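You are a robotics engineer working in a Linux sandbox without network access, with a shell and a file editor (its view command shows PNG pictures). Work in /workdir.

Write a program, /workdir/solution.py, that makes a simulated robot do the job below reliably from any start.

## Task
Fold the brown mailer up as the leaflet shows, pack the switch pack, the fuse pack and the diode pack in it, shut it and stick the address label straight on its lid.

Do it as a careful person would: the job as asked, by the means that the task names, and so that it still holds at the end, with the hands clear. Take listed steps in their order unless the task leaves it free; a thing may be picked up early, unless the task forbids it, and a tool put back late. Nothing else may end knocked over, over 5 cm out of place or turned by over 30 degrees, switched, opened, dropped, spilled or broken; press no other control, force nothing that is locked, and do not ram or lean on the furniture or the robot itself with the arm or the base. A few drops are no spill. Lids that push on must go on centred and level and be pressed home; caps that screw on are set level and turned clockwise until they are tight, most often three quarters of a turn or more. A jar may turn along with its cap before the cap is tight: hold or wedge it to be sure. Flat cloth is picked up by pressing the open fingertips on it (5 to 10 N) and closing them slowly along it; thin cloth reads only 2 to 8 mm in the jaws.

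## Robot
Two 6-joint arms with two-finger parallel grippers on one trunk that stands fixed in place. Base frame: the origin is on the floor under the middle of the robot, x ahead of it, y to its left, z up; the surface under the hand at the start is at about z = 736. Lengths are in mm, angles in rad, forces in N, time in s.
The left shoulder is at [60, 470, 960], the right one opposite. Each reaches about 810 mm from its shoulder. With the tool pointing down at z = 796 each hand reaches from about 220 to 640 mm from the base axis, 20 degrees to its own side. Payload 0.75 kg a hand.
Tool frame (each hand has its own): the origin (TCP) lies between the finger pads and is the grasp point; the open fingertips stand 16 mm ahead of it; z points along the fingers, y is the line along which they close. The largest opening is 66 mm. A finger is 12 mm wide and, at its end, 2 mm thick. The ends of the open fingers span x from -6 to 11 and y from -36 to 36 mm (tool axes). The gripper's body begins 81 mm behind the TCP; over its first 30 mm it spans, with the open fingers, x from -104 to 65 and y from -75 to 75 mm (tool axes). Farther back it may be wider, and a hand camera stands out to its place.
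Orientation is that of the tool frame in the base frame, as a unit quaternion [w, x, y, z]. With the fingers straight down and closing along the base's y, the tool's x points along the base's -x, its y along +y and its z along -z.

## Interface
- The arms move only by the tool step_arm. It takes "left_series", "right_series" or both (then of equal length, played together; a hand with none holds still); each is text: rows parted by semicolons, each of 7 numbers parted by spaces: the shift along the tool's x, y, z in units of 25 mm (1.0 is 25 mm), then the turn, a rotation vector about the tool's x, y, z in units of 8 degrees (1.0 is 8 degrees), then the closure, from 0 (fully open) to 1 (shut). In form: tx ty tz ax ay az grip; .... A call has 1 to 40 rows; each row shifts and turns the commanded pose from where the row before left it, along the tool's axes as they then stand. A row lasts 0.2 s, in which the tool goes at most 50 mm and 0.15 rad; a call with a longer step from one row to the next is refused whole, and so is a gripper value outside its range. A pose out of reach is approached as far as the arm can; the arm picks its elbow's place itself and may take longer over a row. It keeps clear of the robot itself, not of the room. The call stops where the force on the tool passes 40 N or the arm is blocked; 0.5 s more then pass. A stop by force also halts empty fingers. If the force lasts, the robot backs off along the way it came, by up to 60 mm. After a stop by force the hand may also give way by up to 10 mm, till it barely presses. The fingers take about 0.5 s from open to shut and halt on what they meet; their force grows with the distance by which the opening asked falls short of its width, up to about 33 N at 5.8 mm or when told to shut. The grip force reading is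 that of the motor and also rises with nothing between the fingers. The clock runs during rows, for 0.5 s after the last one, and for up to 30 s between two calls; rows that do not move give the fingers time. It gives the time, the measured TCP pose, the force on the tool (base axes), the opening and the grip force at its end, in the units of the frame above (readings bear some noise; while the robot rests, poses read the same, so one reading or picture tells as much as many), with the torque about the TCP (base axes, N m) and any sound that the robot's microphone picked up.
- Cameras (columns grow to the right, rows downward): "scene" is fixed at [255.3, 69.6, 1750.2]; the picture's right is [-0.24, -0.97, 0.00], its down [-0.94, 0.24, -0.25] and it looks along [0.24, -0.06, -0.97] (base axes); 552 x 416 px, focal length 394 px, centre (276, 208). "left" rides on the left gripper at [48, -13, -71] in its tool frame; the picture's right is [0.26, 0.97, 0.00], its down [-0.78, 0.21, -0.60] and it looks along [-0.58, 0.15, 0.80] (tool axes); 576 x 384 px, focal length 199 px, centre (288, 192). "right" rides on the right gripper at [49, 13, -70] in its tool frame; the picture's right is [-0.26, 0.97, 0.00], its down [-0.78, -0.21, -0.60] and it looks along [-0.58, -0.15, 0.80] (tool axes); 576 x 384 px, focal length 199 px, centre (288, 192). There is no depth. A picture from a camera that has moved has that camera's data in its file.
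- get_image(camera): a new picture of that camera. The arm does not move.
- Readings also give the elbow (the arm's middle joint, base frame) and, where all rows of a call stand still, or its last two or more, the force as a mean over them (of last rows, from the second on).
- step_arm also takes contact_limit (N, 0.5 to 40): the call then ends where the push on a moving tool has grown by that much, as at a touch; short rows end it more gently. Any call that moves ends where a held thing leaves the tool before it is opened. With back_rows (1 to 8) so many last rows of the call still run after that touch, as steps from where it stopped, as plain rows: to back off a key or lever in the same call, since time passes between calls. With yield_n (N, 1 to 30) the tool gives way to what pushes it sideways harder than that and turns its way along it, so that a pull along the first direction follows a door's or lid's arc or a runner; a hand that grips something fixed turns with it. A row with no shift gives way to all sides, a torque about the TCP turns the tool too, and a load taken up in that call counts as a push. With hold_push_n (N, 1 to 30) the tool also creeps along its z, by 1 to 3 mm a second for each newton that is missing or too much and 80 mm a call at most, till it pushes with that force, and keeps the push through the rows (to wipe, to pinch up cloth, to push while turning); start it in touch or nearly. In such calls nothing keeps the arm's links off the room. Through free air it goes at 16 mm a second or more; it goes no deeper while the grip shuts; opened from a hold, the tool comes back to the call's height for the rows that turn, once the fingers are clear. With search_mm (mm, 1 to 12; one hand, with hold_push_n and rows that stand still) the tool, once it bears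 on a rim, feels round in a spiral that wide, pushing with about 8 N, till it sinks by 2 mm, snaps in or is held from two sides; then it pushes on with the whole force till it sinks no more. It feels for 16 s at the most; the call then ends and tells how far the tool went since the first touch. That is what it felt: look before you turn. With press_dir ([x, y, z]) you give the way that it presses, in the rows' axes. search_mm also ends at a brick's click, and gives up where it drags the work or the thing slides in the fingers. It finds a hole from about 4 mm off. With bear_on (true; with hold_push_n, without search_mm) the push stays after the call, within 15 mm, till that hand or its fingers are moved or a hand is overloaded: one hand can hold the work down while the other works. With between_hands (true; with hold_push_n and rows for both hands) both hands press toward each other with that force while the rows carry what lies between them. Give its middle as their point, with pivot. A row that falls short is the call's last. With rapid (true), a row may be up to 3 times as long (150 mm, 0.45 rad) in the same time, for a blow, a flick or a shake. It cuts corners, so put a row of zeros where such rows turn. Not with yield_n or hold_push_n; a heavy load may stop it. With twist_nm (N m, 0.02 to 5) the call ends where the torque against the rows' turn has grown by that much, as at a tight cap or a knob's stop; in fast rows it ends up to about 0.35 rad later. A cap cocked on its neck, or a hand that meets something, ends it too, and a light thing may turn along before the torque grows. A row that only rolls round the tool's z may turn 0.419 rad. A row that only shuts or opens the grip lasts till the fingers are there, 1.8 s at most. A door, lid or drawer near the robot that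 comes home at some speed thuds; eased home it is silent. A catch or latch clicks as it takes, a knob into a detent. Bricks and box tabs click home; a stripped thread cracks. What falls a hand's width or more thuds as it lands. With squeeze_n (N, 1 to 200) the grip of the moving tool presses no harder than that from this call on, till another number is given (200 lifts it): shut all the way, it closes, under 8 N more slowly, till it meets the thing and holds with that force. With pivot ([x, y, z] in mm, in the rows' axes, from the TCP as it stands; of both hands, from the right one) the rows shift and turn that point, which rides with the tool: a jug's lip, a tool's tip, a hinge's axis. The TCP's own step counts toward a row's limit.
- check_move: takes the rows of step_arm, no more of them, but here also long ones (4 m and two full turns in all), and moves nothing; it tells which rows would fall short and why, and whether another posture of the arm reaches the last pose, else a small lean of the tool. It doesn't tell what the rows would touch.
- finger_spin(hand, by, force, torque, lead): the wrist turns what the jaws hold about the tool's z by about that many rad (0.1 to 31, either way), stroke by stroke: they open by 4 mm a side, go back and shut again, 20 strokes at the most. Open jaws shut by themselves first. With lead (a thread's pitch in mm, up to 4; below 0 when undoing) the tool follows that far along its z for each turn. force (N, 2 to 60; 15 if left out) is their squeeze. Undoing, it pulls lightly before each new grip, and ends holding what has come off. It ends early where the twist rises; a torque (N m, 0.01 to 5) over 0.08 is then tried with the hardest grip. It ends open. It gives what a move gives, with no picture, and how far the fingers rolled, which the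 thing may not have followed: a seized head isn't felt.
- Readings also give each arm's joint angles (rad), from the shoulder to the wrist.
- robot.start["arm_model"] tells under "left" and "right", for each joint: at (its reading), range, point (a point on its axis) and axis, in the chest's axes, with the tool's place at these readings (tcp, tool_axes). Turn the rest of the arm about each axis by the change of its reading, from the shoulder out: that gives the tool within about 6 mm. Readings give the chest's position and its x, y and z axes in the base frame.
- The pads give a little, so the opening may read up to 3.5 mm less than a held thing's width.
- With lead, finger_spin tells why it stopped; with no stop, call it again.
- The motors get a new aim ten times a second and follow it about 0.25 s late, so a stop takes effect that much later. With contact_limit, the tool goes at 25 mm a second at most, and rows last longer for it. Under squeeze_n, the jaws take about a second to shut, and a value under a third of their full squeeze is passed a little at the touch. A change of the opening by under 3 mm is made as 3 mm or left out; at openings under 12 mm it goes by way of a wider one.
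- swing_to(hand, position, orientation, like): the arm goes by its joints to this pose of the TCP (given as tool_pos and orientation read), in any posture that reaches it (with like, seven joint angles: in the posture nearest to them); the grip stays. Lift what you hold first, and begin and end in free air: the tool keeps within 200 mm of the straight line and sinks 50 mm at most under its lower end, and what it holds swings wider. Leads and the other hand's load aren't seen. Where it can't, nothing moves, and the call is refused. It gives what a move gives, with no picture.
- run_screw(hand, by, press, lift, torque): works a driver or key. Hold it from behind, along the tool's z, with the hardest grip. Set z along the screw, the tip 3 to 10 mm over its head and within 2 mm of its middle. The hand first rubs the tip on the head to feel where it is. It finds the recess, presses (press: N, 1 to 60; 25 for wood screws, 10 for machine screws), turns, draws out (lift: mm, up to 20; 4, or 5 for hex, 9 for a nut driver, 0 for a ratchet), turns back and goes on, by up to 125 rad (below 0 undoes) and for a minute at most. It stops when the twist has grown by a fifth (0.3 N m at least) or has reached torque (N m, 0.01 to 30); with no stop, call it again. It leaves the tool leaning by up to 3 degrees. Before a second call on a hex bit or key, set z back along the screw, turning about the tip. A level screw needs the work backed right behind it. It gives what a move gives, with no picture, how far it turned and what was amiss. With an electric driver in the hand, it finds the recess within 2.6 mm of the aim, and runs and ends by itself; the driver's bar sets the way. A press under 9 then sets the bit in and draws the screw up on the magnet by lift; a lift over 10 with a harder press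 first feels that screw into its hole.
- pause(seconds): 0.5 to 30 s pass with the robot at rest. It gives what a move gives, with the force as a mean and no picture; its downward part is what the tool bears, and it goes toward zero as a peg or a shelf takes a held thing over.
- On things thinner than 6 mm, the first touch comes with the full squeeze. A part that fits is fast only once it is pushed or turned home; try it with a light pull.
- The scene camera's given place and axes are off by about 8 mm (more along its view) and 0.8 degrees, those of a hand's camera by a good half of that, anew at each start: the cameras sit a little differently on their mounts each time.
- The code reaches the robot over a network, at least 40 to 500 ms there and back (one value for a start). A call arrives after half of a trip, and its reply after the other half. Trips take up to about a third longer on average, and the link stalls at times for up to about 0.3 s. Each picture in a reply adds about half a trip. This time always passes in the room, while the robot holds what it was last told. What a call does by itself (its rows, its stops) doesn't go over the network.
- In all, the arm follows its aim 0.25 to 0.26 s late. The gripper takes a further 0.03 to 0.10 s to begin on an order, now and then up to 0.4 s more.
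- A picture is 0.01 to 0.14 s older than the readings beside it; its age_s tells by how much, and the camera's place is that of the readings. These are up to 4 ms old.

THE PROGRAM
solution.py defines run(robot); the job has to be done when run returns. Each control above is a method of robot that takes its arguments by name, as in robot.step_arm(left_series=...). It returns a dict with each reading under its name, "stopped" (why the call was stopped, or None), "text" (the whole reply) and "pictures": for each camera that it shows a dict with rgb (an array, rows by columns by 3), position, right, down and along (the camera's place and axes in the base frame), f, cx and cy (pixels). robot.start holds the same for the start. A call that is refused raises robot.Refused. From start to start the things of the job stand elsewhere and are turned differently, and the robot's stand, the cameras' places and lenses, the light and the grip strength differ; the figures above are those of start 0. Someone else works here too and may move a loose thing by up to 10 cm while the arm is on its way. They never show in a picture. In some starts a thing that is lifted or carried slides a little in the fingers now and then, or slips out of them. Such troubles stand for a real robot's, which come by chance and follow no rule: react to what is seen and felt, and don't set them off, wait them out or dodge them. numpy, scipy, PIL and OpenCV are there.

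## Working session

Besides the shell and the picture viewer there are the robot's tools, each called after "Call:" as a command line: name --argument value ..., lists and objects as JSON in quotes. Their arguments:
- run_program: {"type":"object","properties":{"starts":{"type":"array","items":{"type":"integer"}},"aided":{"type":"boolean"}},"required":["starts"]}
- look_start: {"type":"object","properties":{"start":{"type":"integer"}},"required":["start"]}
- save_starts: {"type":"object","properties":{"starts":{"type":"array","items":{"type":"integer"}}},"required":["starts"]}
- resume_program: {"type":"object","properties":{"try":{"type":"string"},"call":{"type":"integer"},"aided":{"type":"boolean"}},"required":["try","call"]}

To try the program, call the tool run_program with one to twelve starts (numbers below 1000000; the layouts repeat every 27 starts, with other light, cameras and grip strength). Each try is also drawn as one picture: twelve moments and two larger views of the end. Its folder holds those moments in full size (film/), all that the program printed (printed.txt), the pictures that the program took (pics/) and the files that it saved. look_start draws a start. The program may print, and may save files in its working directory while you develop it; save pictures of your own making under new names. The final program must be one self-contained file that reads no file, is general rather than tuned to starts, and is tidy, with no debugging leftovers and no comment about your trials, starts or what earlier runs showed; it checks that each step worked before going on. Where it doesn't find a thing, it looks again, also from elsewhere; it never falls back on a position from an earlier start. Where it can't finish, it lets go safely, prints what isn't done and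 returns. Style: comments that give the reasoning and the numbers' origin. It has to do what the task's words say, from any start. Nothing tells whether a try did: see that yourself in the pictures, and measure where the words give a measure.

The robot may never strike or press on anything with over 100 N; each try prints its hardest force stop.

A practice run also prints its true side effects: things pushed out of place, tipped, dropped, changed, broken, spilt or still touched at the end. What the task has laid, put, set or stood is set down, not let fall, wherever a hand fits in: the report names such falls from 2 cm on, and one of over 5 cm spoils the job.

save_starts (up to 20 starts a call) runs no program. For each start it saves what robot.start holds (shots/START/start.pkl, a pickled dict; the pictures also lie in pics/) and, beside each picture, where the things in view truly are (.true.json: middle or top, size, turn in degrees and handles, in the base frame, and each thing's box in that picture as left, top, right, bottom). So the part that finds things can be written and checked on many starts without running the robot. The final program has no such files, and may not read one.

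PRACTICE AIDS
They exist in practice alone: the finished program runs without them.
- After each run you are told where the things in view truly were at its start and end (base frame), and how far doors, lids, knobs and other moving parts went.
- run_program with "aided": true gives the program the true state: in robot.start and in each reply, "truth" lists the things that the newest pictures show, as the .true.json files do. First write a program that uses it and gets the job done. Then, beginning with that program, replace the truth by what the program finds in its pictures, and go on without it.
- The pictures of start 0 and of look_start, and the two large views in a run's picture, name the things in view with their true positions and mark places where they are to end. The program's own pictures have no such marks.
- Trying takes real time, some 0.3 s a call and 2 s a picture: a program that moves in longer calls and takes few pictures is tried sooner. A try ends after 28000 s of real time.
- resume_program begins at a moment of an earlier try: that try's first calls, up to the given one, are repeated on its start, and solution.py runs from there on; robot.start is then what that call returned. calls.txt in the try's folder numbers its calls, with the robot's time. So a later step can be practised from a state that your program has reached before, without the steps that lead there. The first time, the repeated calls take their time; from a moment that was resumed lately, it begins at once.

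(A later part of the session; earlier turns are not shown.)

View /workdir/v/a.png

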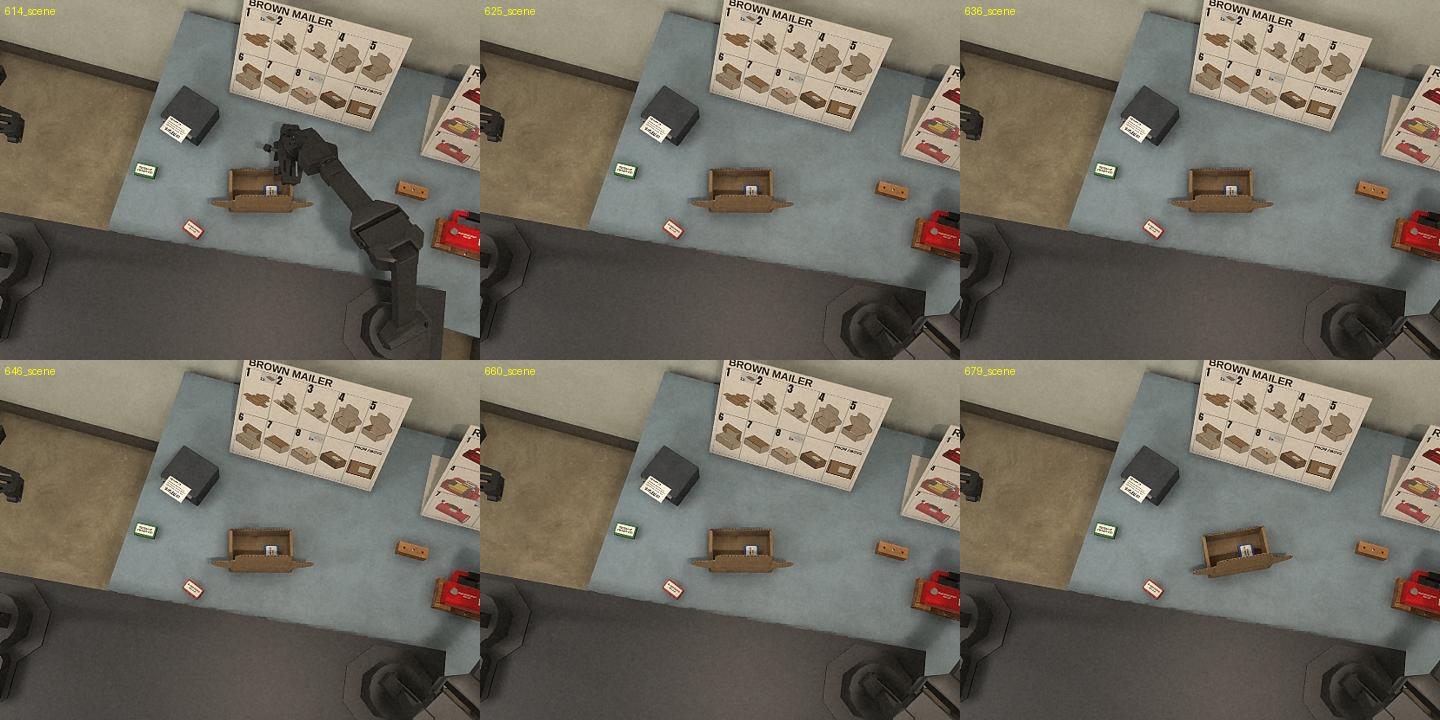

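```bash
cd /workdir && sed -n 1,125p src/35_arms.py; grep -n "^def pressing" -A22 src/55_strokes.py; grep -n "^def touching" -B1 -A14 src/55_strokes.py; grep -n "^def backed_off" -A6 src/55_strokes.py; sed -n 20,105p src/58_planning.py
```

```text
# ---------------------------------------------------------------------------
# Driving the arms
# ---------------------------------------------------------------------------

# The servos are springs (N m per rad): to push, a joint is sent past its place.
STIFFNESS = np.array([170.0, 250.0, 230.0, 70.0, 150.0, 25.0])
# The weights of upper arm, forearm and hand: the joint that carries each, its place along the link, and N.
WEIGHTS = (1, 200, 7.8), (2, 170, 7.4), (5, 80, 8.8)
# A joint sags under its load, and friction, which grows with the load, leaves it short of its command.
SAG = np.array([2, 3, 2, 2, 2, 2]) / 1000  # rad per N m
FRICTION = np.array([2.5, 2, 2, 2.5, 4.5, 2.5]) / 1000  # rad
LOAD_FRICTION = np.array([1.9, 2.1, 1.4, 1.9, 1.9, 1.9]) / 1000  # rad per N m
MOTOR_LOW = np.array([-3.0, -1.7, 0.1, -3.04, 0.15, -3.04])
MOTOR_HIGH = np.array([3.0, 1.405, 2.88, 3.04, 2.19, 3.04])
ROW_SECONDS, ROW_SHIFT, ROW_TURN, CALL_ROWS = 0.2, 49.0, 0.147, 40
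NO_PUSH = np.zeros(3)

# One step of a path: joints, opening of the fingers, force that the tip exerts.
Row = namedtuple('Row', 'q gap push')
# What a hand carries, how it holds it, and how wide that is between the fingers.
Load = namedtuple('Load', 'name grip width origin')
FULL_SQUEEZE = 200
# With these joints a hand hangs high, near its shoulder, where it hides no part of the work from the scene camera.
PARKED = {name: np.array([swing, -0.09, 1.78, 0.0, 1.45, 0.0]) for name, swing in (('left', 0.0), ('right', -0.6))}


class Arm:
    """One arm.  Its joint angles are the true ones: the readings plus their calibrated errors."""

    def __init__(self, name, reply):
        self.name, self.shoulder, self.reply = name, SHOULDER[name], reply
        self.nominal_mount = inverse(self.reported()) @ camera_pose(reply['pictures'][name])
        self.set_errors(np.zeros(18))
        self.sent = self.reported()
        self.habits = np.zeros((2, 6))  # this arm's own extra sag and friction, as shares of the usual friction
        self.load = None
        self.restart()

    @property
    def parked(self):
        return PARKED[self.name], OPEN

    def set_errors(self, errors):
        """Errors of the joints' zeros, of the camera's mount and of the arm's foot, six each."""
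        self.zero = errors[:6]
        self.mount = self.nominal_mount @ nudge(errors[6:12])
        self.foot = self.usual_foot = shift(self.shoulder) @ nudge(errors[12:]) @ shift(-self.shoulder)

    def restart(self):
        """Go on from the measured pose."""
        self.q, self.sense, self.trim, self.push = self.joints(), np.zeros(6), np.zeros(6), NO_PUSH
        self.gap = float(np.clip(self.reading('gripper_width'), 0, OPEN))

    def reading(self, key):
        return np.array(self.reply[f'{self.name}_{key}'], float)

    def reported(self):
        axes = Rotation.from_quat(np.roll(self.reading('orientation'), -1))
        return pose_of(axes.as_matrix(), self.reading('tool_pos'))

    def joints(self):
        return backward(self.shoulder, self.reported()) + self.zero

    def tool(self, q=None):
        """The tool's true pose, at the measured joints unless others are given."""
        return self.foot @ forward(self.shoulder, self.joints() if q is None else q)

    def solve(self, tool):
        return backward(self.shoulder, inverse(self.foot) @ tool)

    def balls(self, q, gap, which=slice(None)):
        frames = link_frames(self.shoulder, q)
        return np.concatenate([moved_balls(self.foot @ frames[-1], hand_balls(gap, which)),
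                               moved_balls(self.foot @ frames[2], FOREARM_BALLS)], -2)

    def torques(self, link, point, force):
        """What a force at this point of a link (6: the tool) does to the joints, in N m."""
        frames = np.array(link_frames(self.shoulder, self.q))
        moments = np.cross(apply(frames[link], point) - frames[:6, :3, 3], force) / 1000
        return dot(rotate(frames[:6], JOINT_AXES), moments) * (np.arange(6) <= link)

    def command(self, row):
        """The pose to ask for so that the arm ends up at the row's joints with the row's push."""
        self.sense = np.clip(self.sense + (row.q - self.q) / 0.001, -1, 1)
        self.q, self.gap, self.push = row
        load = sum(self.torques(link, place * Z, -weight * Z) for link, place, weight in WEIGHTS)
        effort = self.torques(6, TIP, row.push)
        # Pressing down takes the arm's weight off the joints, and with it most of their friction.
        self.friction, rubbing = (FRICTION + LOAD_FRICTION * abs(net) for net in (load, load - effort))
        lead = (self.friction * self.habits[0] - SAG * load + rubbing * self.sense * (1 + self.habits[1])
                + effort / STIFFNESS + self.trim)
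        return forward(self.shoulder, np.clip(row.q - self.zero + lead, MOTOR_LOW, MOTOR_HIGH))

    def learn(self):
        """After a long move through free air: adapt to how far it missed."""
        miss = np.clip((self.q - self.joints()) / self.friction, -1, 1)
        self.habits += 0.1 * np.array([miss, miss * self.sense])


class Path:
    """Rows for one arm, built up from where it was last sent."""

    def __init__(self, arm, rows=()):
        self.arm, self.rows = arm, list(rows)
        self.last = rows[-1] if rows else Row(arm.q, arm.gap, arm.push)

    def through(self, joints, gap=None, push=None):
        """Opening and push change evenly on the way."""
        first = self.last
        gap, push = first.gap if gap is None else gap, first.push if push is None else np.asarray(push)
        for k, q in enumerate(joints, 1):
            share = k / len(joints)
            self.last = Row(q, first.gap + (gap - first.gap) * share, first.push + (push - first.push) * share)
            self.rows.append(self.last)
        return self

    def line(self, tool, speed=100.0, point=TIP, gap=None, push=None):
        start = self.arm.tool(self.last.q)
        rows = max(norm(apply(tool, point) - apply(start, point)) / (speed * ROW_SECONDS),
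                   norm(twist_of(inverse(start) @ tool)[:3]) / 0.1)
        joints = self.arm.solve(between(start, tool, np.linspace(0, 1, int(rows) + 2)[1:], point))
        if joint_margin(joints).min() < -0.06 or abs(np.diff([self.last.q, *joints], axis=0)).max() > 0.6:
            raise Setback(f'the {self.arm.name} arm cannot follow a line')
        return self.through(joints, gap, push)

93:def pressing(shape, spots, variants=(), push=-18 * Z, elevations=(43, 54, 68)):
94-    """The shut fingertips come down on one of these spots (in the mailer's frame)."""
95-    def keys_for(shape, ways):
96-        on = Key(touching(ways.axes, 1, 0, ways.spot, -Z), 0, shape, speed=12, push=push, wait=0.2)
97-        return [backed_off(on, 20, 25), backed_off(on, 0, 6), on]
98-
99-    return Stroke(shape, all_ways(spots, ALL_ROUND[::2], elevations, UPPER_ROLLS), keys_for, variants)
100-
101-
102-def bearing_down(shape, name, force):
103-    """The shut fingers lie across the hinge at the top of this panel and press it down."""
104-    def keys_for(shape, ways):
105-        point = apply(shape.frame[name], ways.spot) + (MID + 10 * FINGER_TAPER) * Z
106-        tool = touching(ways.axes, 1, 0, point, -Z) @ shift(10 * Z)
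107-        on = Key(tool, 0, shape, speed=12, push=-force * Z, wait=1.0)
108-        far, near = backed_off(on, 20, 25), backed_off(on, 0, 7)
109-        return [far, near, on._replace(push=on.push / 2), on, near, far]
110-
111-    azimuths = heading(PANELS[name].outward) + np.arange(-45, 46, 15)
112-    return Stroke(shape, all_ways(spots_on(name, 0, (-15, 0, 15), MID), azimuths, (14, 22, 30), UPPER_ROLLS), keys_for)
113-
114-
115-def rocking(shape, name, spots, goal, force):
40-
41:def touching(axes, finger, gap, point, toward):
42-    """The tool pose in which the fingertip's corner that leads in this direction is at the point."""
43-    lead = np.clip(8 * rotate(inverse(axes), toward), -1, 1)
44-    return placed(axes, fingertip(finger, gap) + lead * (np.ptp(TIP_X) / 2, 0 if gap else 1.5, 0), point)
45-
46-
47-def backed_off(key, back=30.0, up=12.0):
48-    return key._replace(tool=shift(up * Z) @ key.tool @ shift(-back * Z), speed=100.0, push=NO_PUSH, wait=0.0)
49-
50-
51-class Stroke:
52-    """The ways in which keys_for(shape, ways) leaves the hand clear of table and mailer.
53-    The first two keys are free of the card; the third touches it or takes hold.
54-    Each of the variants gives other angles that some hinges may take meanwhile.
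55-    toll(arm, ways, stations) gives further costs, by station and way."""
47:def backed_off(key, back=30.0, up=12.0):
48-    return key._replace(tool=shift(up * Z) @ key.tool @ shift(-back * Z), speed=100.0, push=NO_PUSH, wait=0.0)
49-
50-
51-class Stroke:
52-    """The ways in which keys_for(shape, ways) leaves the hand clear of table and mailer.
53-    The first two keys are free of the card; the third touches it or takes hold.
def way_costs(room, arm, stroke, stations):
    """How awkward each way of the stroke is for the arm, by station and way; inf if it cannot be done."""
    wrists = np.array([apply(key.tool, -HAND * Z) for key in stroke.keys], np.float32)
    shoulders = apply(inverse(stations), arm.shoulder).astype(np.float32)
    station, way = np.nonzero(np.all([norm(w - shoulders[:, None]) < 598 for w in wrists], 0))
    strain, before = np.zeros(len(way)), None
    balls = SPARSE[4 * stroke.picking:]  # to pick a thing up, the fingers have to come near it
    for key in stroke.keys:
        tool = stations[station] @ key.tool[way]
        q = arm.solve(tool)
        tip = apply(tool, fingertip(stroke.ways.finger[way], key.gap))
        # Each of these is 1 at its limit and 0 where there is room to spare.
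        tight = [1 - joint_margin(q) / 0.12,
                 (35 - room.clearance(moved_balls(tool, hand_balls(key.gap, balls)))) / 25,
                 (25 - trunk_gap(arm.shoulder, tool)) / 15,
                 (abs(q - (q if before is None else before)).max(-1) - 0.5) / 0.4,
                 (40 - room.from_edge[room.cells(tip)]) / 25 * (tip[:, 2] < room.table_z + 8) * (not stroke.picking)]
        strain = np.max([strain, *tight], 0)
        station, way, strain, before = (values[strain < 1] for values in (station, way, strain, q))
    costs = np.full((len(stations), len(stroke.ways.cost)), np.inf)
    # The arms were calibrated with the forearm rolled by up to 1.6 rad, and an arm that is
    # nearly straight has little say in how hard it pushes.
    costs[station, way] = (stroke.ways.cost[way] + 4 * strain ** 2 + 0.3 * before[:, 3] ** 2
                           + 5 * np.maximum(0.9 - before[:, 2], 0) ** 2)
    if stroke.toll and len(way):
        station, way = np.unique(station), np.unique(way)
        costs[np.ix_(station, way)] += stroke.toll(arm, some(stroke.ways, way), stations[station])
    return costs


def least_costs(room, arm, stroke, stations):
    """The cost of the best way at each station, worked out in portions that take little memory."""
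    portions = np.array_split(stations, 1 + len(stations) * len(stroke.ways.cost) // 50000)
    return np.concatenate([way_costs(room, arm, stroke, portion).min(1, initial=np.inf) for portion in portions])


def holding_costs(room, arm, stroke, track):
    """The same for keeping hold from the start of a track up to each of its poses.  No joint may flip on the way."""
    costs = way_costs(room, arm, stroke, track)
    costs[1:][abs(np.diff(arm.solve(track[:, None] @ stroke.keys[2].tool), axis=0)).max(-1) > 0.6] = np.inf
    return np.maximum.accumulate(costs)


def swept_balls(arm, stroke, ways, station):
    """The room that the arm takes in the course of each of these ways."""
    keys = stroke.keys[::-1][::1 + len(stroke.keys) // 8]
    return np.concatenate([arm.balls(arm.solve(station @ key.tool[ways]), key.gap, SPARSE) for key in keys], -2)


def cheapest(costs, count):
    order = np.argsort(costs)[:count]
    return order[np.isfinite(costs[order])]


def pair_up(arms, task, costs, stations):
    """The cheapest ways that keep the arms clear of each other at all these stations.  Gives the cost and the parts."""
    strokes = task.strokes
    # A little chance in the short list keeps it from being all of one kind.
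    ways = [cheapest(c + np.random.default_rng(0).uniform(0, 3, len(c)), 100) for c in costs]
    if not all(map(len, ways)):
        return np.inf, None
    if len(strokes) == 1:
        return costs[0].min(), [Part(arms[0], strokes[0], costs[0].argmin())]
    total = (costs[0][ways[0], None] + costs[1][ways[1]]
             + task.mismatch(strokes[0].ways.spot[ways[0], None], strokes[1].ways.spot[ways[1]]))
    first, second = ([swept_balls(*part, station).astype(np.float32) for station in stations]
                     for part in zip(arms, strokes, ways))
    best = (np.inf, None)
    for k, row in enumerate(total):
        worth = np.flatnonzero(row < best[0])
        if len(worth):
            apart = np.min([balls_apart(a[k], b[worth]) for a, b in zip(first, second)], 0)
            row = row[worth] + np.where(apart > 10, 4 * np.maximum((35 - apart) / 25, 0) ** 2, np.inf)
            if row.min() < best[0]:
                best = (row.min(), list(map(Part, arms, strokes, (ways[0][k], ways[1][worth[row.argmin()]]))))
    return best


def has_room(room, task, stations, limit):
    """Whether the mailer can go through the task's shapes at these stations."""
    return np.all([room.crowding(key.shape, stations) < limit for key in task.strokes[0].keys[2::3]], 0)


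def cast_task(room, arms, task, station):
    """Share a task out among the arms.  Gives the cost and the parts."""
    if not has_room(room, task, station[None], CRAMPED):
```

```bash
cd /workdir && cat > dev/x_calonly.py <<'E'
def main(robot):
    b=begin(robot,Job)
E
python3 build.py dev/aid.py dev/x_calonly.py && grep -n "^def trunk_gap" -B2 -A14 src/30_kinematics.py; grep -n "^def joint_margin" -B8 -A6 src/30_kinematics.py; grep -n "^def hand_balls" -B14 -A14 src/30_kinematics.py;  sed -n 1,40p src/55_strokes.py; sed -n 51,92p src/55_strokes.py; grep -n "^def drag_spots" -A12 src/58_planning.py
```

```text
54-
55-
56:def trunk_gap(shoulder, tool):
57-    """The robot keeps the centre line of an arm 222 mm from the base's axis.  This is how much farther it is."""
58-    wrist = apply(tool, -HAND * Z)
59-    points = [shoulder + share * (wrist - shoulder) for share in (0.7, 0.85, 1)]
60-    return norm(np.array(points + [apply(tool, -HAND / 2 * Z), tool[..., :3, 3]]) * LEVEL).min(0) - 222
61-
62-
63-def shut_hand():
64-    """Balls (x, y, z, radius in the tool frame) that fill the shut hand, and how they move as it opens."""
65-    balls = []
66-    for back in (3, 8, 15, 24, 36, 52, 70):  # each finger is a wedge that widens from its tip
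67-        r = min(1 + 0.21 * back, 14)
68-        balls += [(x, side * 0.95 * r, TIP_Z - back, r) for side in (-1, 1)
69-                  for x in (TIP_X[0] - 0.4 * back + r, TIP_X[1] + 0.24 * back - r)]
70-    opening = np.sign(balls) * [0, 0.5, 0, 0]
41-    lift = (np.arctan2(norm(wrist[..., :2]), wrist[..., 2])
42-            - np.arctan2(FOREARM * np.sin(elbow), UPPER_ARM + FOREARM * cos_elbow))
43-    forearm = (turn(Z, np.degrees(waist)) @ turn(Y, np.degrees(lift + elbow)))[..., :3, :3]
44-    m = np.swapaxes(forearm, -1, -2) @ tool[..., :3, :3]
45-    return np.stack([waist, lift, elbow, np.arctan2(m[..., 1, 2], m[..., 0, 2]),
46-                     np.arccos(np.clip(m[..., 2, 2], -1, 1)), np.arctan2(m[..., 2, 1], -m[..., 2, 0])], -1)
47-
48-
49:def joint_margin(q):
50-    """How far (rad) the nearest joint is from its end.  The wrist bends less toward
51-    the side of the big camera, which would meet the forearm."""
52-    camera_side = 2.1 - 0.55 * np.clip(-1.3 * np.cos(q[..., 5]), 0, 1) - q[..., 4]
53-    return np.minimum(np.minimum(q - JOINT_LOW, JOINT_HIGH - q).min(-1), camera_side)
54-
55-
69-                  for x in (TIP_X[0] - 0.4 * back + r, TIP_X[1] + 0.24 * back - r)]
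70-    opening = np.sign(balls) * [0, 0.5, 0, 0]
71-    balls += [(x, y, -90, 15) for x in (-10, 10) for y in (-63, 63)]  # the ends of the fingers' rail
72-    balls += [(0, y, -95, 24) for y in (-36, 36)]
73-    balls += [(52, 0, -84, 19), (-80, 0, -112, 32)]  # the two cameras
74-    balls += [(-4, 0, -112, 38), (0, 0, -158, 36), (0, 0, -HAND, 42)]  # motors and wrist
75-    return np.array(balls, float), np.pad(opening, ((0, len(balls) - len(opening)), (0, 0)))
76-
77-
78-SHUT_HAND, OPENING = shut_hand()
79-# The fingers' tips, middles and roots and the hand's body; they suffice for coarse checks.
80-SPARSE = np.r_[4, 7, 16, 19, 24:39]
81-
82-
83:def hand_balls(gap, which=slice(None)):
84-    return SHUT_HAND[which] + np.multiply.outer(gap, OPENING[which])
85-
86-
87-def moved_balls(pose, balls):
88-    centres = balls[..., :3] @ np.swapaxes(pose[..., :3, :3], -1, -2) + pose[..., None, :3, 3]
89-    return np.concatenate([centres, np.broadcast_to(balls[..., 3:], centres.shape[:-1] + (1,))], -1)
90-
91-
92-FOREARM_BALLS = np.array([(0, 0, z, 40) for z in (0, 60, 120, 180, 240)], float)
93-
94-
95-def balls_apart(a, b):
96-    """The least gap between two sets of balls."""
97-    gaps = norm(a[..., :, None, :3] - b[..., None, :, :3]) - a[..., :, None, 3] - b[..., None, :, 3]
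# ---------------------------------------------------------------------------
# Strokes: what a hand does, told in the mailer's frame
# ---------------------------------------------------------------------------
# A stroke can be made in many ways, with the hand leaning this way or that.
# All of them are worked out together, so that the arms can take their pick.

DOWN = turn(Y, 180)
BOTH = (1, -1)
ALL_ROUND = np.arange(0, 360, 15)
UPPER_ROLLS = (90, 135, 180, 225, 270)
TIPPING = 28.0  # lifting the front wall by that much leaves room for a fingertip under the sides

# axes: the tool's orientation.  spot: where it touches, on the flat blank.  finger: the
# one that touches (+-1, along the tool's y).  follow: the share of a panel's turn that the tool makes too.
Ways = namedtuple('Ways', 'axes spot finger follow cost')
# A pose on a stroke, for each way.  shape is how the mailer is bent by then;
# the hand has to be clear of all its panels but those named in touching.
Key = namedtuple('Key', 'tool gap shape touching speed push wait', defaults=((), 60.0, NO_PUSH, 0.0))


def leaning(azimuth, elevation, roll):
    """The orientation that has the wrist in this direction from the tip.  At roll 180
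    the big camera is uppermost; at 90 the finger +1 is, at 270 the finger -1."""
    return turn(Z, azimuth) @ turn(Y, 90 - np.asarray(elevation)) @ DOWN @ turn(Z, -np.asarray(roll))


def all_ways(spots, azimuths, elevations, rolls, fingers=(1,), follows=(0,)):
    spot, azimuth, elevation, roll, finger, follow = map(np.array, zip(*itertools.product(
        spots, azimuths, elevations, rolls, fingers, follows)))
    return Ways(leaning(azimuth, elevation, roll), spot.astype(float), finger, follow, np.zeros(len(spot)))


def some(ways, index):
    return Ways(*(values[index] for values in ways))


def fingertip(finger, gap):
    return TIP + np.multiply.outer(finger, Y) * gap / 2


class Stroke:
    """The ways in which keys_for(shape, ways) leaves the hand clear of table and mailer.
    The first two keys are free of the card; the third touches it or takes hold.
    Each of the variants gives other angles that some hinges may take meanwhile.
    toll(arm, ways, stations) gives further costs, by station and way."""

    def __init__(self, shape, ways, keys_for, variants=(), picking=False, toll=None):
        self.keys_for, self.picking, self.toll = keys_for, picking, toll
        keys = keys_for(shape, ways)
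        room, alive = np.full((2, len(ways.cost)), np.inf), np.arange(len(ways.cost))
        varied = [key._replace(shape=key.shape.bent(angles)) for key in keys[2:] for angles in variants]
        for key in keys[len(keys) // 2:] + keys[:len(keys) // 2] + varied:
            hand = hand_balls(key.gap)
            balls = moved_balls(key.tool[alive], hand)
            to_card = key.shape.distance(balls[..., :3], [n for n in NAMES if n not in key.touching])
            gaps = np.minimum(to_card - hand[:, 3], 1.5 * (balls[..., 2] - hand[:, 3]))
            # The farther from the tips, the less sure is a ball's place relative to the card.
            # The first key is reached at speed and before a close look.
            doubt = np.minimum(0.17 * (TIP_Z - hand[:, 2]), 20)
            shares = (gaps - 10) / 6 if key is keys[0] else (gaps + 1) / (doubt + 1)
            room[:, alive] = np.minimum(room[:, alive], [part.min(1) for part in np.split(shares, [20], 1)])
            alive = alive[room[:, alive].min(0) > 0.3]
        # A finger that brushes the card does less harm than the hand's body.
        self.ways = some(ways._replace(cost=ways.cost + [2, 5] @ np.maximum([[1.0], [1.25]] - room, 0) ** 2), alive)
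        self.keys = [key._replace(tool=key.tool[alive]) for key in keys]

    def keeping(self, index):
        """A copy with only these ways."""
        kept = copy.copy(self)
        kept.ways, kept.keys = some(self.ways, index), [key._replace(tool=key.tool[index]) for key in self.keys]
        return kept

    def thinned(self, count):
        """A copy with no more than that many ways, cheap ones by preference."""
        luck = np.random.default_rng(0).uniform(0, 3, len(self.ways.cost))
        return self.keeping(np.argsort(self.ways.cost + luck)[:count])

    def single(self, index, shape):
        """The keys of one way, for the mailer's shape as it is known now."""
        return [key._replace(tool=key.tool[0]) for key in self.keys_for(shape, some(self.ways, [index]))]


111:def drag_spots(shape):
112-    """Where fingertips can press the mailer to drag it: on small panels that lie flat on the table, or on the
113-    shut box.  Also gives how far apart two of them have to be to turn it, and a spot near its centre of mass."""
114-    if shape.shut:
115-        return rectangle_corners((130, 72), BOX_HEIGHT), 140.0, BOX_HEIGHT * Z
116-    spots = [shape.corners(name).mean(0) * LEVEL + CARD * Z for name in NAMES
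117-             if shape.corners(name)[:, 2].max() < 6 and name.endswith(('ear', 'wing', 'er wall'))]
118-    return np.reshape(spots, (-1, 3)), 240.0, np.array([0, 80 if shape.angles['bottom'] > 5 else 25, CARD])
119-
120-
121-def hold_strain(room, arms, shape, stations):
122-    """Roughly how hard it is to shift and to turn the mailer at these stations: from 0 (easy) to 1 (impossible)."""
123-    towing = np.full(len(stations), np.inf)
```

Call:
run_program --starts '[231,232]' --aided true

```text
start 231: the program crashed; ended at 104 s after 51 calls; force stops 0; side effects: none; picture: runs/170_start231/film.png
truly, at the start (base frame, mm): brown mailer middle [352.0, -69.0, 742.0], turned -137.0 degrees; switch pack middle [224.0, 292.0, 748.0], turned -41.0 degrees; brown mailer inside top [355.0, -72.0, 743.0], turned -137.0 degrees; fuse pack middle [368.0, 356.0, 748.0], turned -66.0 degrees; diode pack middle [291.0, 167.0, 748.0], turned -125.0 degrees; address label middle [453.0, 163.0, 816.0], turned -67.0 degrees; brown mailer front wall middle [295.0, -9.0, 742.0], turned to 0.0 degrees (shut 90.0, open 0.0); brown mailer right front ear middle [221.0, -80.0, 742.0], turned to -0.0 degrees (shut 90.0, open 0.0); brown mailer right outer wall middle [268.0, -148.0, 742.0], turned to -0.0 degrees (shut 90.0, open 0.0); brown mailer left front ear middle [371.0, 60.0, 742.0], turned to -0.0 degrees (shut 90.0, open 0.0); brown mailer right wall top middle [243.0, -172.0, 742.0], turned to -0.0 degrees (shut 90.0, open 0.0); brown mailer back wall middle [409.0, -130.0, 742.0], turned to -0.0 degrees (shut 90.0, open 0.0); brown mailer left outer wall middle [436.0, 9.0, 742.0], turned to -0.0 degrees (shut 90.0, open 0.0); brown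 mailer right back ear middle [333.0, -199.0, 742.0], turned to 0.0 degrees (shut 90.0, open 0.0); brown mailer right inner wall middle [218.0, -196.0, 742.0], turned to -0.0 degrees (shut 90.0, open 0.0); label feeder middle [508.0, 187.0, 778.0], turned -67.0 degrees
truly, at the end (base frame, mm): brown mailer middle [352.0, -69.0, 742.0], turned -137.0 degrees; switch pack middle [224.0, 292.0, 748.0], turned -41.0 degrees; brown mailer inside top [355.0, -72.0, 743.0], turned -137.0 degrees; fuse pack middle [368.0, 356.0, 748.0], turned -66.0 degrees; diode pack middle [291.0, 167.0, 748.0], turned -125.0 degrees; address label middle [453.0, 163.0, 816.0], turned -67.0 degrees; thumb screw middle [416.0, -625.0, 799.0], turned -86.0 degrees; case cover middle [427.0, -584.0, 800.0], turned -86.0 degrees; thumb screw middle [406.0, -484.0, 799.0], turned -86.0 degrees; torch body middle [427.0, -584.0, 777.0], turned -86.0 degrees; grip clip middle [472.0, -545.0, 784.0], turned -86.0 degrees; scrap tray middle [302.0, -790.0, 753.0], turned -86.0 degrees; dead battery middle [502.0, -782.0, 755.0], turned -80.0 degrees; label feeder middle [508.0, 187.0, 778.0], turned -67.0 degrees
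truly, parts that move: brown mailer front wall turns from 90 (shut) to 0 (open) degrees: 0 at the start, 0 to 0 on the way, 0 at the end; brown mailer right front ear turns from 90 (shut) to 0 (open) degrees: -0 at the start, -0 to -0 on the way, -0 at the end; brown mailer right outer wall turns from 90 (shut) to 0 (open) degrees: -0 at the start, -0 to -0 on the way, -0 at the end; brown mailer left front ear turns from 90 (shut) to 0 (open) degrees: -0 at the start, -0 to -0 on the way, -0 at the end; brown mailer right wall top turns from 90 (shut) to 0 (open) degrees: -0 at the start, -0 to -0 on the way, -0 at the end; brown mailer back wall turns from 90 (shut) to 0 (open) degrees: -0 at the start, -0 to -0 on the way, -0 at the end; brown mailer left outer wall turns from 90 (shut) to 0 (open) degrees: -0 at the start, -0 to -0 on the way, -0 at the end; brown mailer right back ear turns from 90 (shut) to 0 (open) degrees: 0 at the start, 0 to 0 on the way, 0 at the end
test

start 232: the program crashed; ended at 133 s after 51 calls; force stops 0; side effects: none; picture: runs/170_start232/film.png
truly, at the start (base frame, mm): brown mailer middle [319.0, -172.0, 736.0], turned -93.0 degrees; switch pack middle [301.0, 149.0, 743.0], turned 66.0 degrees; brown mailer inside top [323.0, -172.0, 738.0], turned -93.0 degrees; fuse pack middle [230.0, 44.0, 743.0], turned -117.0 degrees; diode pack middle [398.0, 102.0, 743.0], turned 146.0 degrees; address label middle [481.0, 137.0, 810.0], turned -115.0 degrees; label feeder middle [535.0, 112.0, 772.0], turned -115.0 degrees; brown mailer back wall middle [402.0, -176.0, 736.0], turned to -0.0 degrees (shut 90.0, open 0.0); brown mailer lid middle [483.0, -181.0, 736.0], turned to -0.0 degrees (shut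 90.0, open 0.0); brown mailer right back ear middle [394.0, -279.0, 736.0], turned to 0.0 degrees (shut 90.0, open 0.0); brown mailer left back ear middle [406.0, -74.0, 736.0], turned to 0.0 degrees (shut 90.0, open 0.0); brown mailer left inner wall middle [330.0, 12.0, 736.0], turned to -0.0 degrees (shut 90.0, open 0.0); brown mailer right outer wall middle [312.0, -286.0, 736.0], turned to -0.0 degrees (shut 90.0, open 0.0); brown mailer left outer wall middle [326.0, -57.0, 736.0], turned to -0.0 degrees (shut 90.0, open 0.0); brown mailer right lid wing middle [477.0, -276.0, 736.0], turned to 0.0 degrees (shut 90.0, open 0.0); brown mailer left lid wing middle [489.0, -86.0, 736.0], turned to 0.0 degrees (shut 90.0, open 0.0)
truly, at the end (base frame, mm): brown mailer middle [319.0, -172.0, 736.0], turned -93.0 degrees; switch pack middle [301.0, 149.0, 743.0], turned 66.0 degrees; brown mailer inside top [323.0, -172.0, 738.0], turned -93.0 degrees; fuse pack middle [230.0, 44.0, 743.0], turned -117.0 degrees; diode pack middle [398.0, 102.0, 743.0], turned 146.0 degrees; address label middle [481.0, 137.0, 810.0], turned -115.0 degrees; thumb screw middle [332.0, -620.0, 793.0], turned -96.0 degrees; case cover middle [336.0, -723.0, 794.0], turned -96.0 degrees; thumb screw middle [317.0, -761.0, 793.0], turned -96.0 degrees; grip clip middle [387.0, -692.0, 778.0], turned -96.0 degrees; torch body middle [336.0, -723.0, 771.0], turned -96.0 degrees; brown mailer right inner wall middle [308.0, -355.0, 736.0], turned to -0.0 degrees (shut 90.0, open 0.0); leaflet middle [623.0, -759.0, 867.0], turned -96.0 degrees; brown mailer right wall top middle [310.0, -321.0, 736.0], turned to -0.0 degrees (shut 90.0, open 0.0); scrap tray middle [177.0, -903.0, 747.0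], turned -96.0 degrees; dead battery middle [375.0, -930.0, 750.0], turned -90.0 degrees
truly, parts that move: brown mailer back wall turns from 90 (shut) to 0 (open) degrees: -0 at the start, -0 to -0 on the way, -0 at the end; brown mailer lid turns from 90 (shut) to 0 (open) degrees: -0 at the start, -0 to -0 on the way, -0 at the end; brown mailer right back ear turns from 90 (shut) to 0 (open) degrees: 0 at the start, 0 to 0 on the way, 0 at the end; brown mailer left back ear turns from 90 (shut) to 0 (open) degrees: 0 at the start, 0 to 0 on the way, 0 at the end; brown mailer left inner wall turns from 90 (shut) to 0 (open) degrees: -0 at the start, -0 to -0 on the way, -0 at the end; brown mailer right outer wall turns from 90 (shut) to 0 (open) degrees: -0 at the start, -0 to -0 on the way, -0 at the end; brown mailer left outer wall turns from 90 (shut) to 0 (open) degrees: -0 at the start, -0 to -0 on the way, -0 at the end; brown mailer right lid wing turns from 90 (shut) to 0 (open) degrees: 0 at the start, 0 to 0 on the way, 0 at the end
test
```

```bash
cd /workdir && sed -n 640,668p runs/169_start231/calls.txt | awk '{printf "%s:%s:%s ", $1,$2,substr($4,1,3)}'; echo; ls runs/170_start231 runs/170_start232; cat > /tmp/a232.py <<'E'
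import sys; sys.path.insert(0,'/workdir/dev'); from replay import *
np.set_printoptions(suppress=True,precision=2,linewidth=200)
b=bench('170_start232/state_51'); name='fuse pack'; b.want(name); an=b.anchor(name); print(an[:3,3],yaw_of(an))
st=taking(name,any_grips())
for arm in b.rig.arms:
    for w in range(len(st.ways.cost)):
        T=np.array([an@k.tool[w] for k in st.keys]); q=arm.solve(T); z=-T[2,:3,2]
        cl=min(b.room.clearance(moved_balls(t,hand_balls(k.gap,SPARSE[4:]))) for t,k in zip(T,st.keys))
        jm=joint_margin(q).min(); tg=trunk_gap(arm.shoulder,T)
        if jm>0 and tg.min()>0: print(arm.name,w,f'az{heading(z):.0f} el{np.degrees(np.arcsin(z[2])):.0f} jm{jm:.2f} clear{cl:.0f}',tg.round())
E
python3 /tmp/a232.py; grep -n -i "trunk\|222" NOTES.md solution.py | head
```

```text
640:1233.0:get 641:1233.1:get 642:1234.6:ste 643:1236.0:ste 644:1237.0:ste 645:1238.5:ste 646:1239.5:ste 647:1239.6:get 648:1239.6:get 649:1241.1:ste 650:1242.5:ste 651:1243.5:ste 652:1244.6:ste 653:1253.3:ste 654:1255.0:ste 655:1257.2:ste 656:1258.8:ste 657:1260.4:ste 658:1263.2:ste 659:1263.3:get 660:1263.3:get 661:1263.4:get 662:1286.5:ste 663:1287.7:ste 664:1289.0:ste 665:1290.0:ste 666:1291.0:ste 667:1292.3:ste 668:1294.9:ste 
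runs/170_start231:
calls.txt
film
film.png
log.pkl
log.txt
pics
printed.txt
solution.py
state_51.gz

runs/170_start232:
calls.txt
film
film.png
log.pkl
log.txt
pics
printed.txt
solution.py
state_51.gz
[228.    45.   734.08] 59.99999999999999
left 0 az60 el55 jm0.32 clear1 [41. 26. 18. 18. 18. 18.]
left 1 az60 el55 jm0.32 clear1 [37. 21. 14. 14. 14. 14.]
left 2 az60 el65 jm0.28 clear-5 [33. 22. 17. 17. 17. 17.]
left 3 az60 el65 jm0.28 clear-6 [29. 18. 12. 12. 12. 12.]
left 4 az60 el75 jm0.32 clear-5 [25. 19. 15. 15. 15. 15.]
left 5 az60 el75 jm0.33 clear-6 [20. 14. 11. 11. 11. 11.]
left 6 az60 el85 jm0.45 clear-6 [17. 15. 14. 14. 14. 14.]
left 7 az60 el85 jm0.46 clear-10 [12. 10.  9.  9.  9.  9.]
left 20 az-30 el75 jm0.37 clear10 [27. 19. 16. 16. 16. 16.]
left 21 az-30 el75 jm0.36 clear2 [22. 15. 11. 11. 11. 11.]
left 22 az-30 el85 jm0.47 clear-2 [17. 15. 14. 14. 14. 14.]
left 23 az-30 el85 jm0.45 clear-10 [13. 10.  9.  9.  9.  9.]
right 20 az-30 el75 jm0.25 clear10 [27. 19. 16. 16. 16. 16.]
solution.py:366:def trunk_gap(shoulder, tool):
solution.py:367:    """The robot keeps the centre line of an arm 222 mm from the base's axis.  This is how much farther it is."""
solution.py:370:    return norm(np.array(points + [apply(tool, -HAND / 2 * Z), tool[..., :3, 3]]) * LEVEL).min(0) - 222
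solution.py:1576:                 (25 - trunk_gap(arm.shoulder, tool)) / 15,
solution.py:1804:        """By posture, the arm's gaps to the mailer, the table, the other things, the other arm and the trunk."""
solution.py:1808:                         balls_apart(balls, other_balls), 3 * trunk_gap(arm.shoulder, arm.tool(joints))], -1)
```

```bash
cd /workdir && cat > solution.py <<'E'
def show(r):
    for k in ('left','right'):
        print(k, r[k+'_tool_pos'], r[k+'_orientation'], r[k+'_joint angles'], r[k+'_wrist_force'], r[k+'_gripper_width'])
    for t in r.get('truth') or []:
        if t['name'] in ('brown mailer','brown mailer lid','address label'): print({k:v for k,v in t.items() if k in('name','centre','yaw','tilt','now')})
def run(robot):
    show(robot.get_image(camera='scene'))
    if robot.start['time']>1370:
        robot.get_image(camera='left')
    raise SystemExit
E
sed -n 1,125p src/50_room.py
```

```text
# ---------------------------------------------------------------------------
# The other things on the table
# ---------------------------------------------------------------------------

PACKS = {'switch pack': (56.0, 40.0), 'fuse pack': (52.0, 32.0), 'diode pack': (58.0, 36.0)}
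PACK_HEIGHT = 16.0
LABEL = (70.0, 46.0)
LABEL_HEIGHT = 75.5
# The label lies on its feeder's front edge; the feeder's middle is this far along the label's y.
FEEDER, FEEDER_BEHIND = (120.0, 120.0), 60.0

# How things look from above: rectangles round one middle, with colours divided by the table's.
WHITE = (1.6, 1.4, 1.25)
LOOKS = {name: [(size, colour), (np.multiply(size, (0.89, 0.74)), WHITE)] for (name, size), colour
         in zip(PACKS.items(), ((0.35, 0.6, 1.05), (1.5, 0.35, 0.27), (0.5, 0.9, 0.48)))}
LOOKS['label'] = [(LABEL, WHITE)]
ON_TABLE, ON_FEEDER, ON_CARD = (1.0, 1.0, 1.0), (0.5, 0.47, 0.45), (0.9, 0.62, 0.42)
SURE = 0.6  # a thing's picture correlates with its looks by more than this
SURE_IN_BOX = 0.45  # there a pack has its neighbours in the picture too
SURE_ANYWHERE = {**dict.fromkeys(PACKS, SURE), 'fuse pack': 0.69}  # the torch is red and white too


def hues(rgb, brightness):
    """Two colour ratios and the brightness, with the given weight; all are 0 on the table."""
    red, green, blue = np.moveaxis(rgb, 2, 0)
    grey = rgb.mean(2)
    return np.dstack([(red - blue) / (grey + 0.1), (2 * green - red - blue) / (grey + 0.1), brightness * (grey - 1)])


def spot(view, name, ground, near, spread, yaws, cell):
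    """Find a pack or the label by its looks on a ground of this colour; near is at the height of its top.
    Gives the correlation and the pose of its top."""
    width, brightness = (100, 3.0) if name == 'label' else (80, 0.4)

    def draw(yaw, ticks):
        local = apply(turn(Z, -yaw), np.stack(np.meshgrid(ticks, ticks, [0.0]), -1)[:, :, 0])
        rgb = np.full(local.shape, ground)
        for size, colour in LOOKS[name]:
            inside = (np.divide(size, 2) - abs(local[..., :2])).min(-1)
            rgb += (colour - rgb) * np.clip(inside / cell + 0.5, 0, 1)[..., None]
        return hues(cv2.GaussianBlur(rgb, (0, 0), 0.8), brightness)

    return best_match(view, hues(view.rgb, brightness), draw, width, np.asarray(near), spread, yaws, cell,
                      cv2.TM_CCOEFF_NORMED)


def spot_loose(view, name, table_z, leftward=0.0):
    """The same anywhere on the table ahead, or that far to the side.  The label's feeder faces the robot."""
    if name in PACKS:
        return spot(view, name, ON_TABLE, (480, leftward, table_z + PACK_HEIGHT), 390, range(0, 180, 10), 3)
    return spot(view, name, ON_FEEDER, (560, 100, table_z + LABEL_HEIGHT), 280, range(-175, 0, 5), 3)


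def spot_closely(view, name, ground, guess, spread=25.0, turns=24):
    """The same for a thing whose pose is roughly known; it need not lie level."""
    score, view = 0.0, copy.copy(view)
    for spread, yaws, cell in ((spread, range(-turns, turns + 1, 4), 2.0), (3.0, np.arange(-4, 4.1, 0.5), 0.7)):
        eye, view.pose = view.pose, inverse(guess) @ view.pose
        score, found = spot(view, name, ground, np.zeros(3), spread, yaws, cell)
        guess, view.pose = guess @ found, eye
    return score, guess


def fit_label(view, pose):
    """Fit the label's outline against the card.  That tells its turn to about half a degree, and how it droops."""
    corners = rectangle_corners(LABEL)
    points = np.linspace(corners, np.roll(corners, -1, 0), 24)[2:-2].reshape(-1, 3)
    along = np.cross(Z, np.trunc(points / (*np.divide(LABEL, 2), 1)))
    steps, drift = np.arange(-2, 2.1, 0.25), np.zeros(6)
    stiffness = np.diag(0.15 / np.r_[np.radians([3, 3, 30]), 30, 30, 1]) ** 2  # px of noise over the doubts
    for _ in range(4):
        point = apply(pose, points)
        pixel, normal, slope = view.edges(point, rotate(pose, along))
        blue = sample(view.rgb[..., 2], pixel[:, None] + normal[:, None] * steps[:, None])
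        fall = np.maximum(-np.gradient(blue, axis=1), 1e-4) ** 3
        on_card = sample(view.warmth, pixel + 3 * normal) > 0.45
        if on_card.mean() < 0.4:
            break
        offset = (fall @ steps / fall.sum(1))[on_card]
        # The white is overexposed, which pushes all edges outward alike.
        jacobian = edge_wrenches(Edges(None, point, pixel, normal, slope, None), pose)[on_card]
        step, _ = robust_step(jacobian, offset - np.median(offset), 0.2, stiffness, drift)
        pose, drift = pose @ nudge(step), drift + step
    return pose


def disc(radius):
    return cv2.getStructuringElement(cv2.MORPH_ELLIPSE, (2 * int(radius) + 1,) * 2)


def morph(mask, operation, radius):
    return cv2.morphologyEx(mask.astype(np.uint8), operation, disc(radius)) > 0


def rectangle_corners(size, z=0.0):
    return np.array([(-1, -1, 1), (1, -1, 1), (1, 1, 1), (-1, 1, 1)]) * [size[0] / 2, size[1] / 2, z]


class Room:
    """What hands and mailer have to keep clear of, as plan views with a height each.

    A thing's picture, cast on the table from the scene camera, covers its true
    footprint, so the plans err on the safe side."""

    CELL = 4.0
    XS, YS = np.arange(-200, 1200, CELL), np.arange(-1100, 1100, CELL)
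    # The robot's mounting plate ends at this x and z; a turret stands under each shoulder.
    PLATE_X, PLATE_Z, TURRET = 187.0, 833.0, 85.0

    def __init__(self, view, mailer, found):
        self.table_z, label = mailer.pose[2, 3], found['label']
        self.places = np.stack(np.meshgrid(self.XS, self.YS, [self.table_z], indexing='ij'), -1)[:, :, 0]
        pixels = view.project(self.places)
        bare = (cv2.GaussianBlur(abs(view.warmth), (0, 0), 1) < 0.085) & view.table & (view.grey > 0.5)
        plate = self.places[..., 0] < self.PLATE_X
        bare = morph((sample(bare, pixels) > 0.5) & ~plate, cv2.MORPH_OPEN, 2)
        hull = cv2.convexHull(self.places[self.large(bare)][:, :2].astype(np.float32))
        hull = cv2.approxPolyDP(hull, 6, True)[:, 0]
        sides = np.roll(hull, -1, 0) - hull
        self.inward = -unit(sides[sides[:, 0].argmin()])  # along the table's left edge
        rightward = self.inward[::-1] * [1, -1]
        self.off_table = self.distances(self.polygon(hull))
        self.from_edge = self.distances(~self.polygon(hull))
        # The table goes on behind the leaflets and to the right of the picture.
        top = self.polygon(np.concatenate([hull + a * self.inward + b * rightward
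```

Call:
resume_program --try "169_start231" --call 661 --aided true

```text
start 231: the program crashed; ended at 1264 s after 1 calls; force stops 0; side effects: none; picture: runs/171_start231/film.png
truly, at the start (base frame, mm): brown mailer middle [352.0, -69.0, 742.0], turned -137.0 degrees; switch pack middle [224.0, 292.0, 748.0], turned -41.0 degrees; brown mailer inside top [355.0, -72.0, 743.0], turned -137.0 degrees; fuse pack middle [368.0, 356.0, 748.0], turned -66.0 degrees; diode pack middle [291.0, 167.0, 748.0], turned -125.0 degrees; address label middle [453.0, 163.0, 816.0], turned -67.0 degrees; brown mailer front wall middle [295.0, -9.0, 742.0], turned to 0.0 degrees (shut 90.0, open 0.0); brown mailer right front ear middle [221.0, -80.0, 742.0], turned to -0.0 degrees (shut 90.0, open 0.0); brown mailer right outer wall middle [268.0, -148.0, 742.0], turned to -0.0 degrees (shut 90.0, open 0.0); brown mailer left front ear middle [371.0, 60.0, 742.0], turned to -0.0 degrees (shut 90.0, open 0.0); brown mailer right wall top middle [243.0, -172.0, 742.0], turned to -0.0 degrees (shut 90.0, open 0.0); brown mailer back wall middle [409.0, -130.0, 742.0], turned to -0.0 degrees (shut 90.0, open 0.0); brown mailer left outer wall middle [436.0, 9.0, 742.0], turned to -0.0 degrees (shut 90.0, open 0.0); brown mailer right back ear middle [333.0, -199.0, 742.0], turned to 0.0 degrees (shut 90.0, open 0.0); brown mailer right inner wall middle [218.0, -196.0, 742.0], turned to -0.0 degrees (shut 90.0, open 0.0); label feeder middle [508.0, 187.0, 778.0], turned -67.0 degrees
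truly, at the end (base frame, mm): brown mailer middle [380.0, -193.0, 742.0], turned -134.0 degrees; fuse pack middle [388.0, -190.0, 751.0], turned -45.0 degrees; address label middle [453.0, 163.0, 816.0], turned -67.0 degrees; brown mailer lid middle [381.0, -193.0, 803.0], turned to 91.4 degrees (shut 90.0, open 0.0); brown mailer right wall top middle [325.0, -251.0, 805.0], turned to 82.5 degrees (shut 90.0, open 0.0); brown mailer front wall middle [343.0, -157.0, 773.0], turned to 89.2 degrees (shut 90.0, open 0.0); brown mailer tuck flap middle [345.0, -159.0, 772.0], turned to 88.2 degrees (shut 90.0, open 0.0); brown mailer right lid wing middle [332.0, -246.0, 780.0], turned to 90.1 degrees (shut 90.0, open 0.0); brown mailer right inner wall middle [327.0, -248.0, 775.0], turned to 96.8 degrees (shut 90.0, open 0.0); brown mailer right outer wall middle [323.0, -253.0, 774.0], turned to 89.6 degrees (shut 90.0, open 0.0); brown mailer left wall top middle [436.0, -136.0, 805.0], turned to 90.1 degrees (shut 90.0, open 0.0); brown mailer back wall middle [417.0, -229.0, 774.0], turned to 91.2 degrees (shut 90.0, open 0.0); brown mailer left lid wing middle [431.0, -143.0, 780.0], turned to 91.1 degrees (shut 90.0, open 0.0); brown mailer left front ear middle [415.0, -115.0, 772.0], turned to 89.4 degrees (shut 90.0, open 0.0); brown mailer left inner wall middle [433.0, -138.0, 774.0], turned to 89.2 degrees (shut 90.0, open 0.0); brown mailer left outer wall middle [438.0, -133.0, 774.0], turned to 89.6 degrees (shut 90.0, open 0.0)
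truly, parts that move: brown mailer front wall turns from 90 (shut) to 0 (open) degrees: 0 at the start, 0 to 135.7 on the way, 89.2 at the end; brown mailer right front ear turns from 90 (shut) to 0 (open) degrees: -0 at the start, -1.6 to 141 on the way, 89.5 at the end; brown mailer right outer wall turns from 90 (shut) to 0 (open) degrees: -0 at the start, -0 to 90.4 on the way, 89.6 at the end; brown mailer left front ear turns from 90 (shut) to 0 (open) degrees: -0 at the start, -1.7 to 125.7 on the way, 89.4 at the end; brown mailer right wall top turns from 90 (shut) to 0 (open) degrees: -0 at the start, -0 to 141.8 on the way, 82.5 at the end; brown mailer back wall turns from 90 (shut) to 0 (open) degrees: -0 at the start, -0 to 141.1 on the way, 91.2 at the end; brown mailer left outer wall turns from 90 (shut) to 0 (open) degrees: -0 at the start, -0 to 90.4 on the way, 89.6 at the end; brown mailer right back ear turns from 90 (shut) to 0 (open) degrees: 0 at the start, -10.1 to 143.3 on the way, 89.5 at the end
Traceback (most recent call last):
  File "solution.py", line 7, in run
    show(robot.get_image(camera='scene'))
    ~~~~^^^^^^^^^^^^^^^^^^^^^^^^^^^^^^^^^
  File "solution.py", line 3, in show
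    print(k, r[k+'_tool_pos'], r[k+'_orientation'], r[k+'_joint angles'], r[k+'_wrist_force'], r[k+'_gripper_width'])
             ~^^^^^^^^^^^^^^^
KeyError: 'left_tool_pos'
```

Call:
resume_program --try "169_start231" --call 689 --aided true

```text
start 231: the program crashed; ended at 1338 s after 1 calls; force stops 0; side effects: wp label is still touched; wp box lid is still touched; picture: runs/172_start231/film.png
truly, at the start (base frame, mm): brown mailer middle [352.0, -69.0, 742.0], turned -137.0 degrees; switch pack middle [224.0, 292.0, 748.0], turned -41.0 degrees; brown mailer inside top [355.0, -72.0, 743.0], turned -137.0 degrees; fuse pack middle [368.0, 356.0, 748.0], turned -66.0 degrees; diode pack middle [291.0, 167.0, 748.0], turned -125.0 degrees; address label middle [453.0, 163.0, 816.0], turned -67.0 degrees; brown mailer front wall middle [295.0, -9.0, 742.0], turned to 0.0 degrees (shut 90.0, open 0.0); brown mailer right front ear middle [221.0, -80.0, 742.0], turned to -0.0 degrees (shut 90.0, open 0.0); brown mailer right outer wall middle [268.0, -148.0, 742.0], turned to -0.0 degrees (shut 90.0, open 0.0); brown mailer left front ear middle [371.0, 60.0, 742.0], turned to -0.0 degrees (shut 90.0, open 0.0); brown mailer right wall top middle [243.0, -172.0, 742.0], turned to -0.0 degrees (shut 90.0, open 0.0); brown mailer back wall middle [409.0, -130.0, 742.0], turned to -0.0 degrees (shut 90.0, open 0.0); brown mailer left outer wall middle [436.0, 9.0, 742.0], turned to -0.0 degrees (shut 90.0, open 0.0); brown mailer right back ear middle [333.0, -199.0, 742.0], turned to 0.0 degrees (shut 90.0, open 0.0); brown mailer right inner wall middle [218.0, -196.0, 742.0], turned to -0.0 degrees (shut 90.0, open 0.0); label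 feeder middle [508.0, 187.0, 778.0], turned -67.0 degrees
truly, at the end (base frame, mm): brown mailer middle [381.0, -194.0, 742.0], turned -134.0 degrees; address label middle [365.0, -208.0, 811.0], turned 48.0 degrees; brown mailer lid middle [381.0, -194.0, 803.0], turned to 91.5 degrees (shut 90.0, open 0.0); brown mailer tuck flap middle [346.0, -160.0, 772.0], turned to 88.1 degrees (shut 90.0, open 0.0); brown mailer front wall middle [344.0, -158.0, 773.0], turned to 89.2 degrees (shut 90.0, open 0.0); brown mailer back wall middle [418.0, -229.0, 774.0], turned to 91.2 degrees (shut 90.0, open 0.0); brown mailer right wall top middle [325.0, -252.0, 805.0], turned to 82.6 degrees (shut 90.0, open 0.0); brown mailer right lid wing middle [332.0, -247.0, 780.0], turned to 90.1 degrees (shut 90.0, open 0.0); brown mailer right inner wall middle [328.0, -249.0, 775.0], turned to 96.7 degrees (shut 90.0, open 0.0); brown mailer left wall top middle [437.0, -136.0, 805.0], turned to 90.1 degrees (shut 90.0, open 0.0); brown mailer left lid wing middle [432.0, -144.0, 780.0], turned to 91.1 degrees (shut 90.0, open 0.0); brown mailer right outer wall middle [323.0, -254.0, 774.0], turned to 89.6 degrees (shut 90.0, open 0.0); brown mailer left inner wall middle [434.0, -139.0, 774.0], turned to 89.2 degrees (shut 90.0, open 0.0); brown mailer left outer wall middle [439.0, -134.0, 774.0], turned to 89.6 degrees (shut 90.0, open 0.0); thumb screw middle [406.0, -484.0, 799.0], turned -86.0 degrees; grip clip middle [472.0, -545.0, 784.0], turned -86.0 degrees
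truly, parts that move: brown mailer front wall turns from 90 (shut) to 0 (open) degrees: 0 at the start, 0 to 89.3 on the way, 89.2 at the end; brown mailer right front ear turns from 90 (shut) to 0 (open) degrees: -0 at the start, -0 to -0 on the way, -0 at the end; brown mailer right outer wall turns from 90 (shut) to 0 (open) degrees: -0 at the start, -0 to 89.6 on the way, 89.6 at the end; brown mailer left front ear turns from 90 (shut) to 0 (open) degrees: -0 at the start, -0 to -0 on the way, -0 at the end; brown mailer right wall top turns from 90 (shut) to 0 (open) degrees: -0 at the start, -0 to 82.6 on the way, 82.6 at the end; brown mailer back wall turns from 90 (shut) to 0 (open) degrees: -0 at the start, -0 to 91.2 on the way, 91.2 at the end; brown mailer left outer wall turns from 90 (shut) to 0 (open) degrees: -0 at the start, -0 to 89.6 on the way, 89.6 at the end; brown mailer right back ear turns from 90 (shut) to 0 (open) degrees: 0 at the start, 0 to 0 on the way, 0 at the end
Traceback (most recent call last):
  File "solution.py", line 7, in run
    show(robot.get_image(camera='scene'))
    ~~~~^^^^^^^^^^^^^^^^^^^^^^^^^^^^^^^^^
  File "solution.py", line 3, in show
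    print(k, r[k+'_tool_pos'], r[k+'_orientation'], r[k+'_joint angles'], r[k+'_wrist_force'], r[k+'_gripper_width'])
             ~^^^^^^^^^^^^^^^
KeyError: 'left_tool_pos'
```

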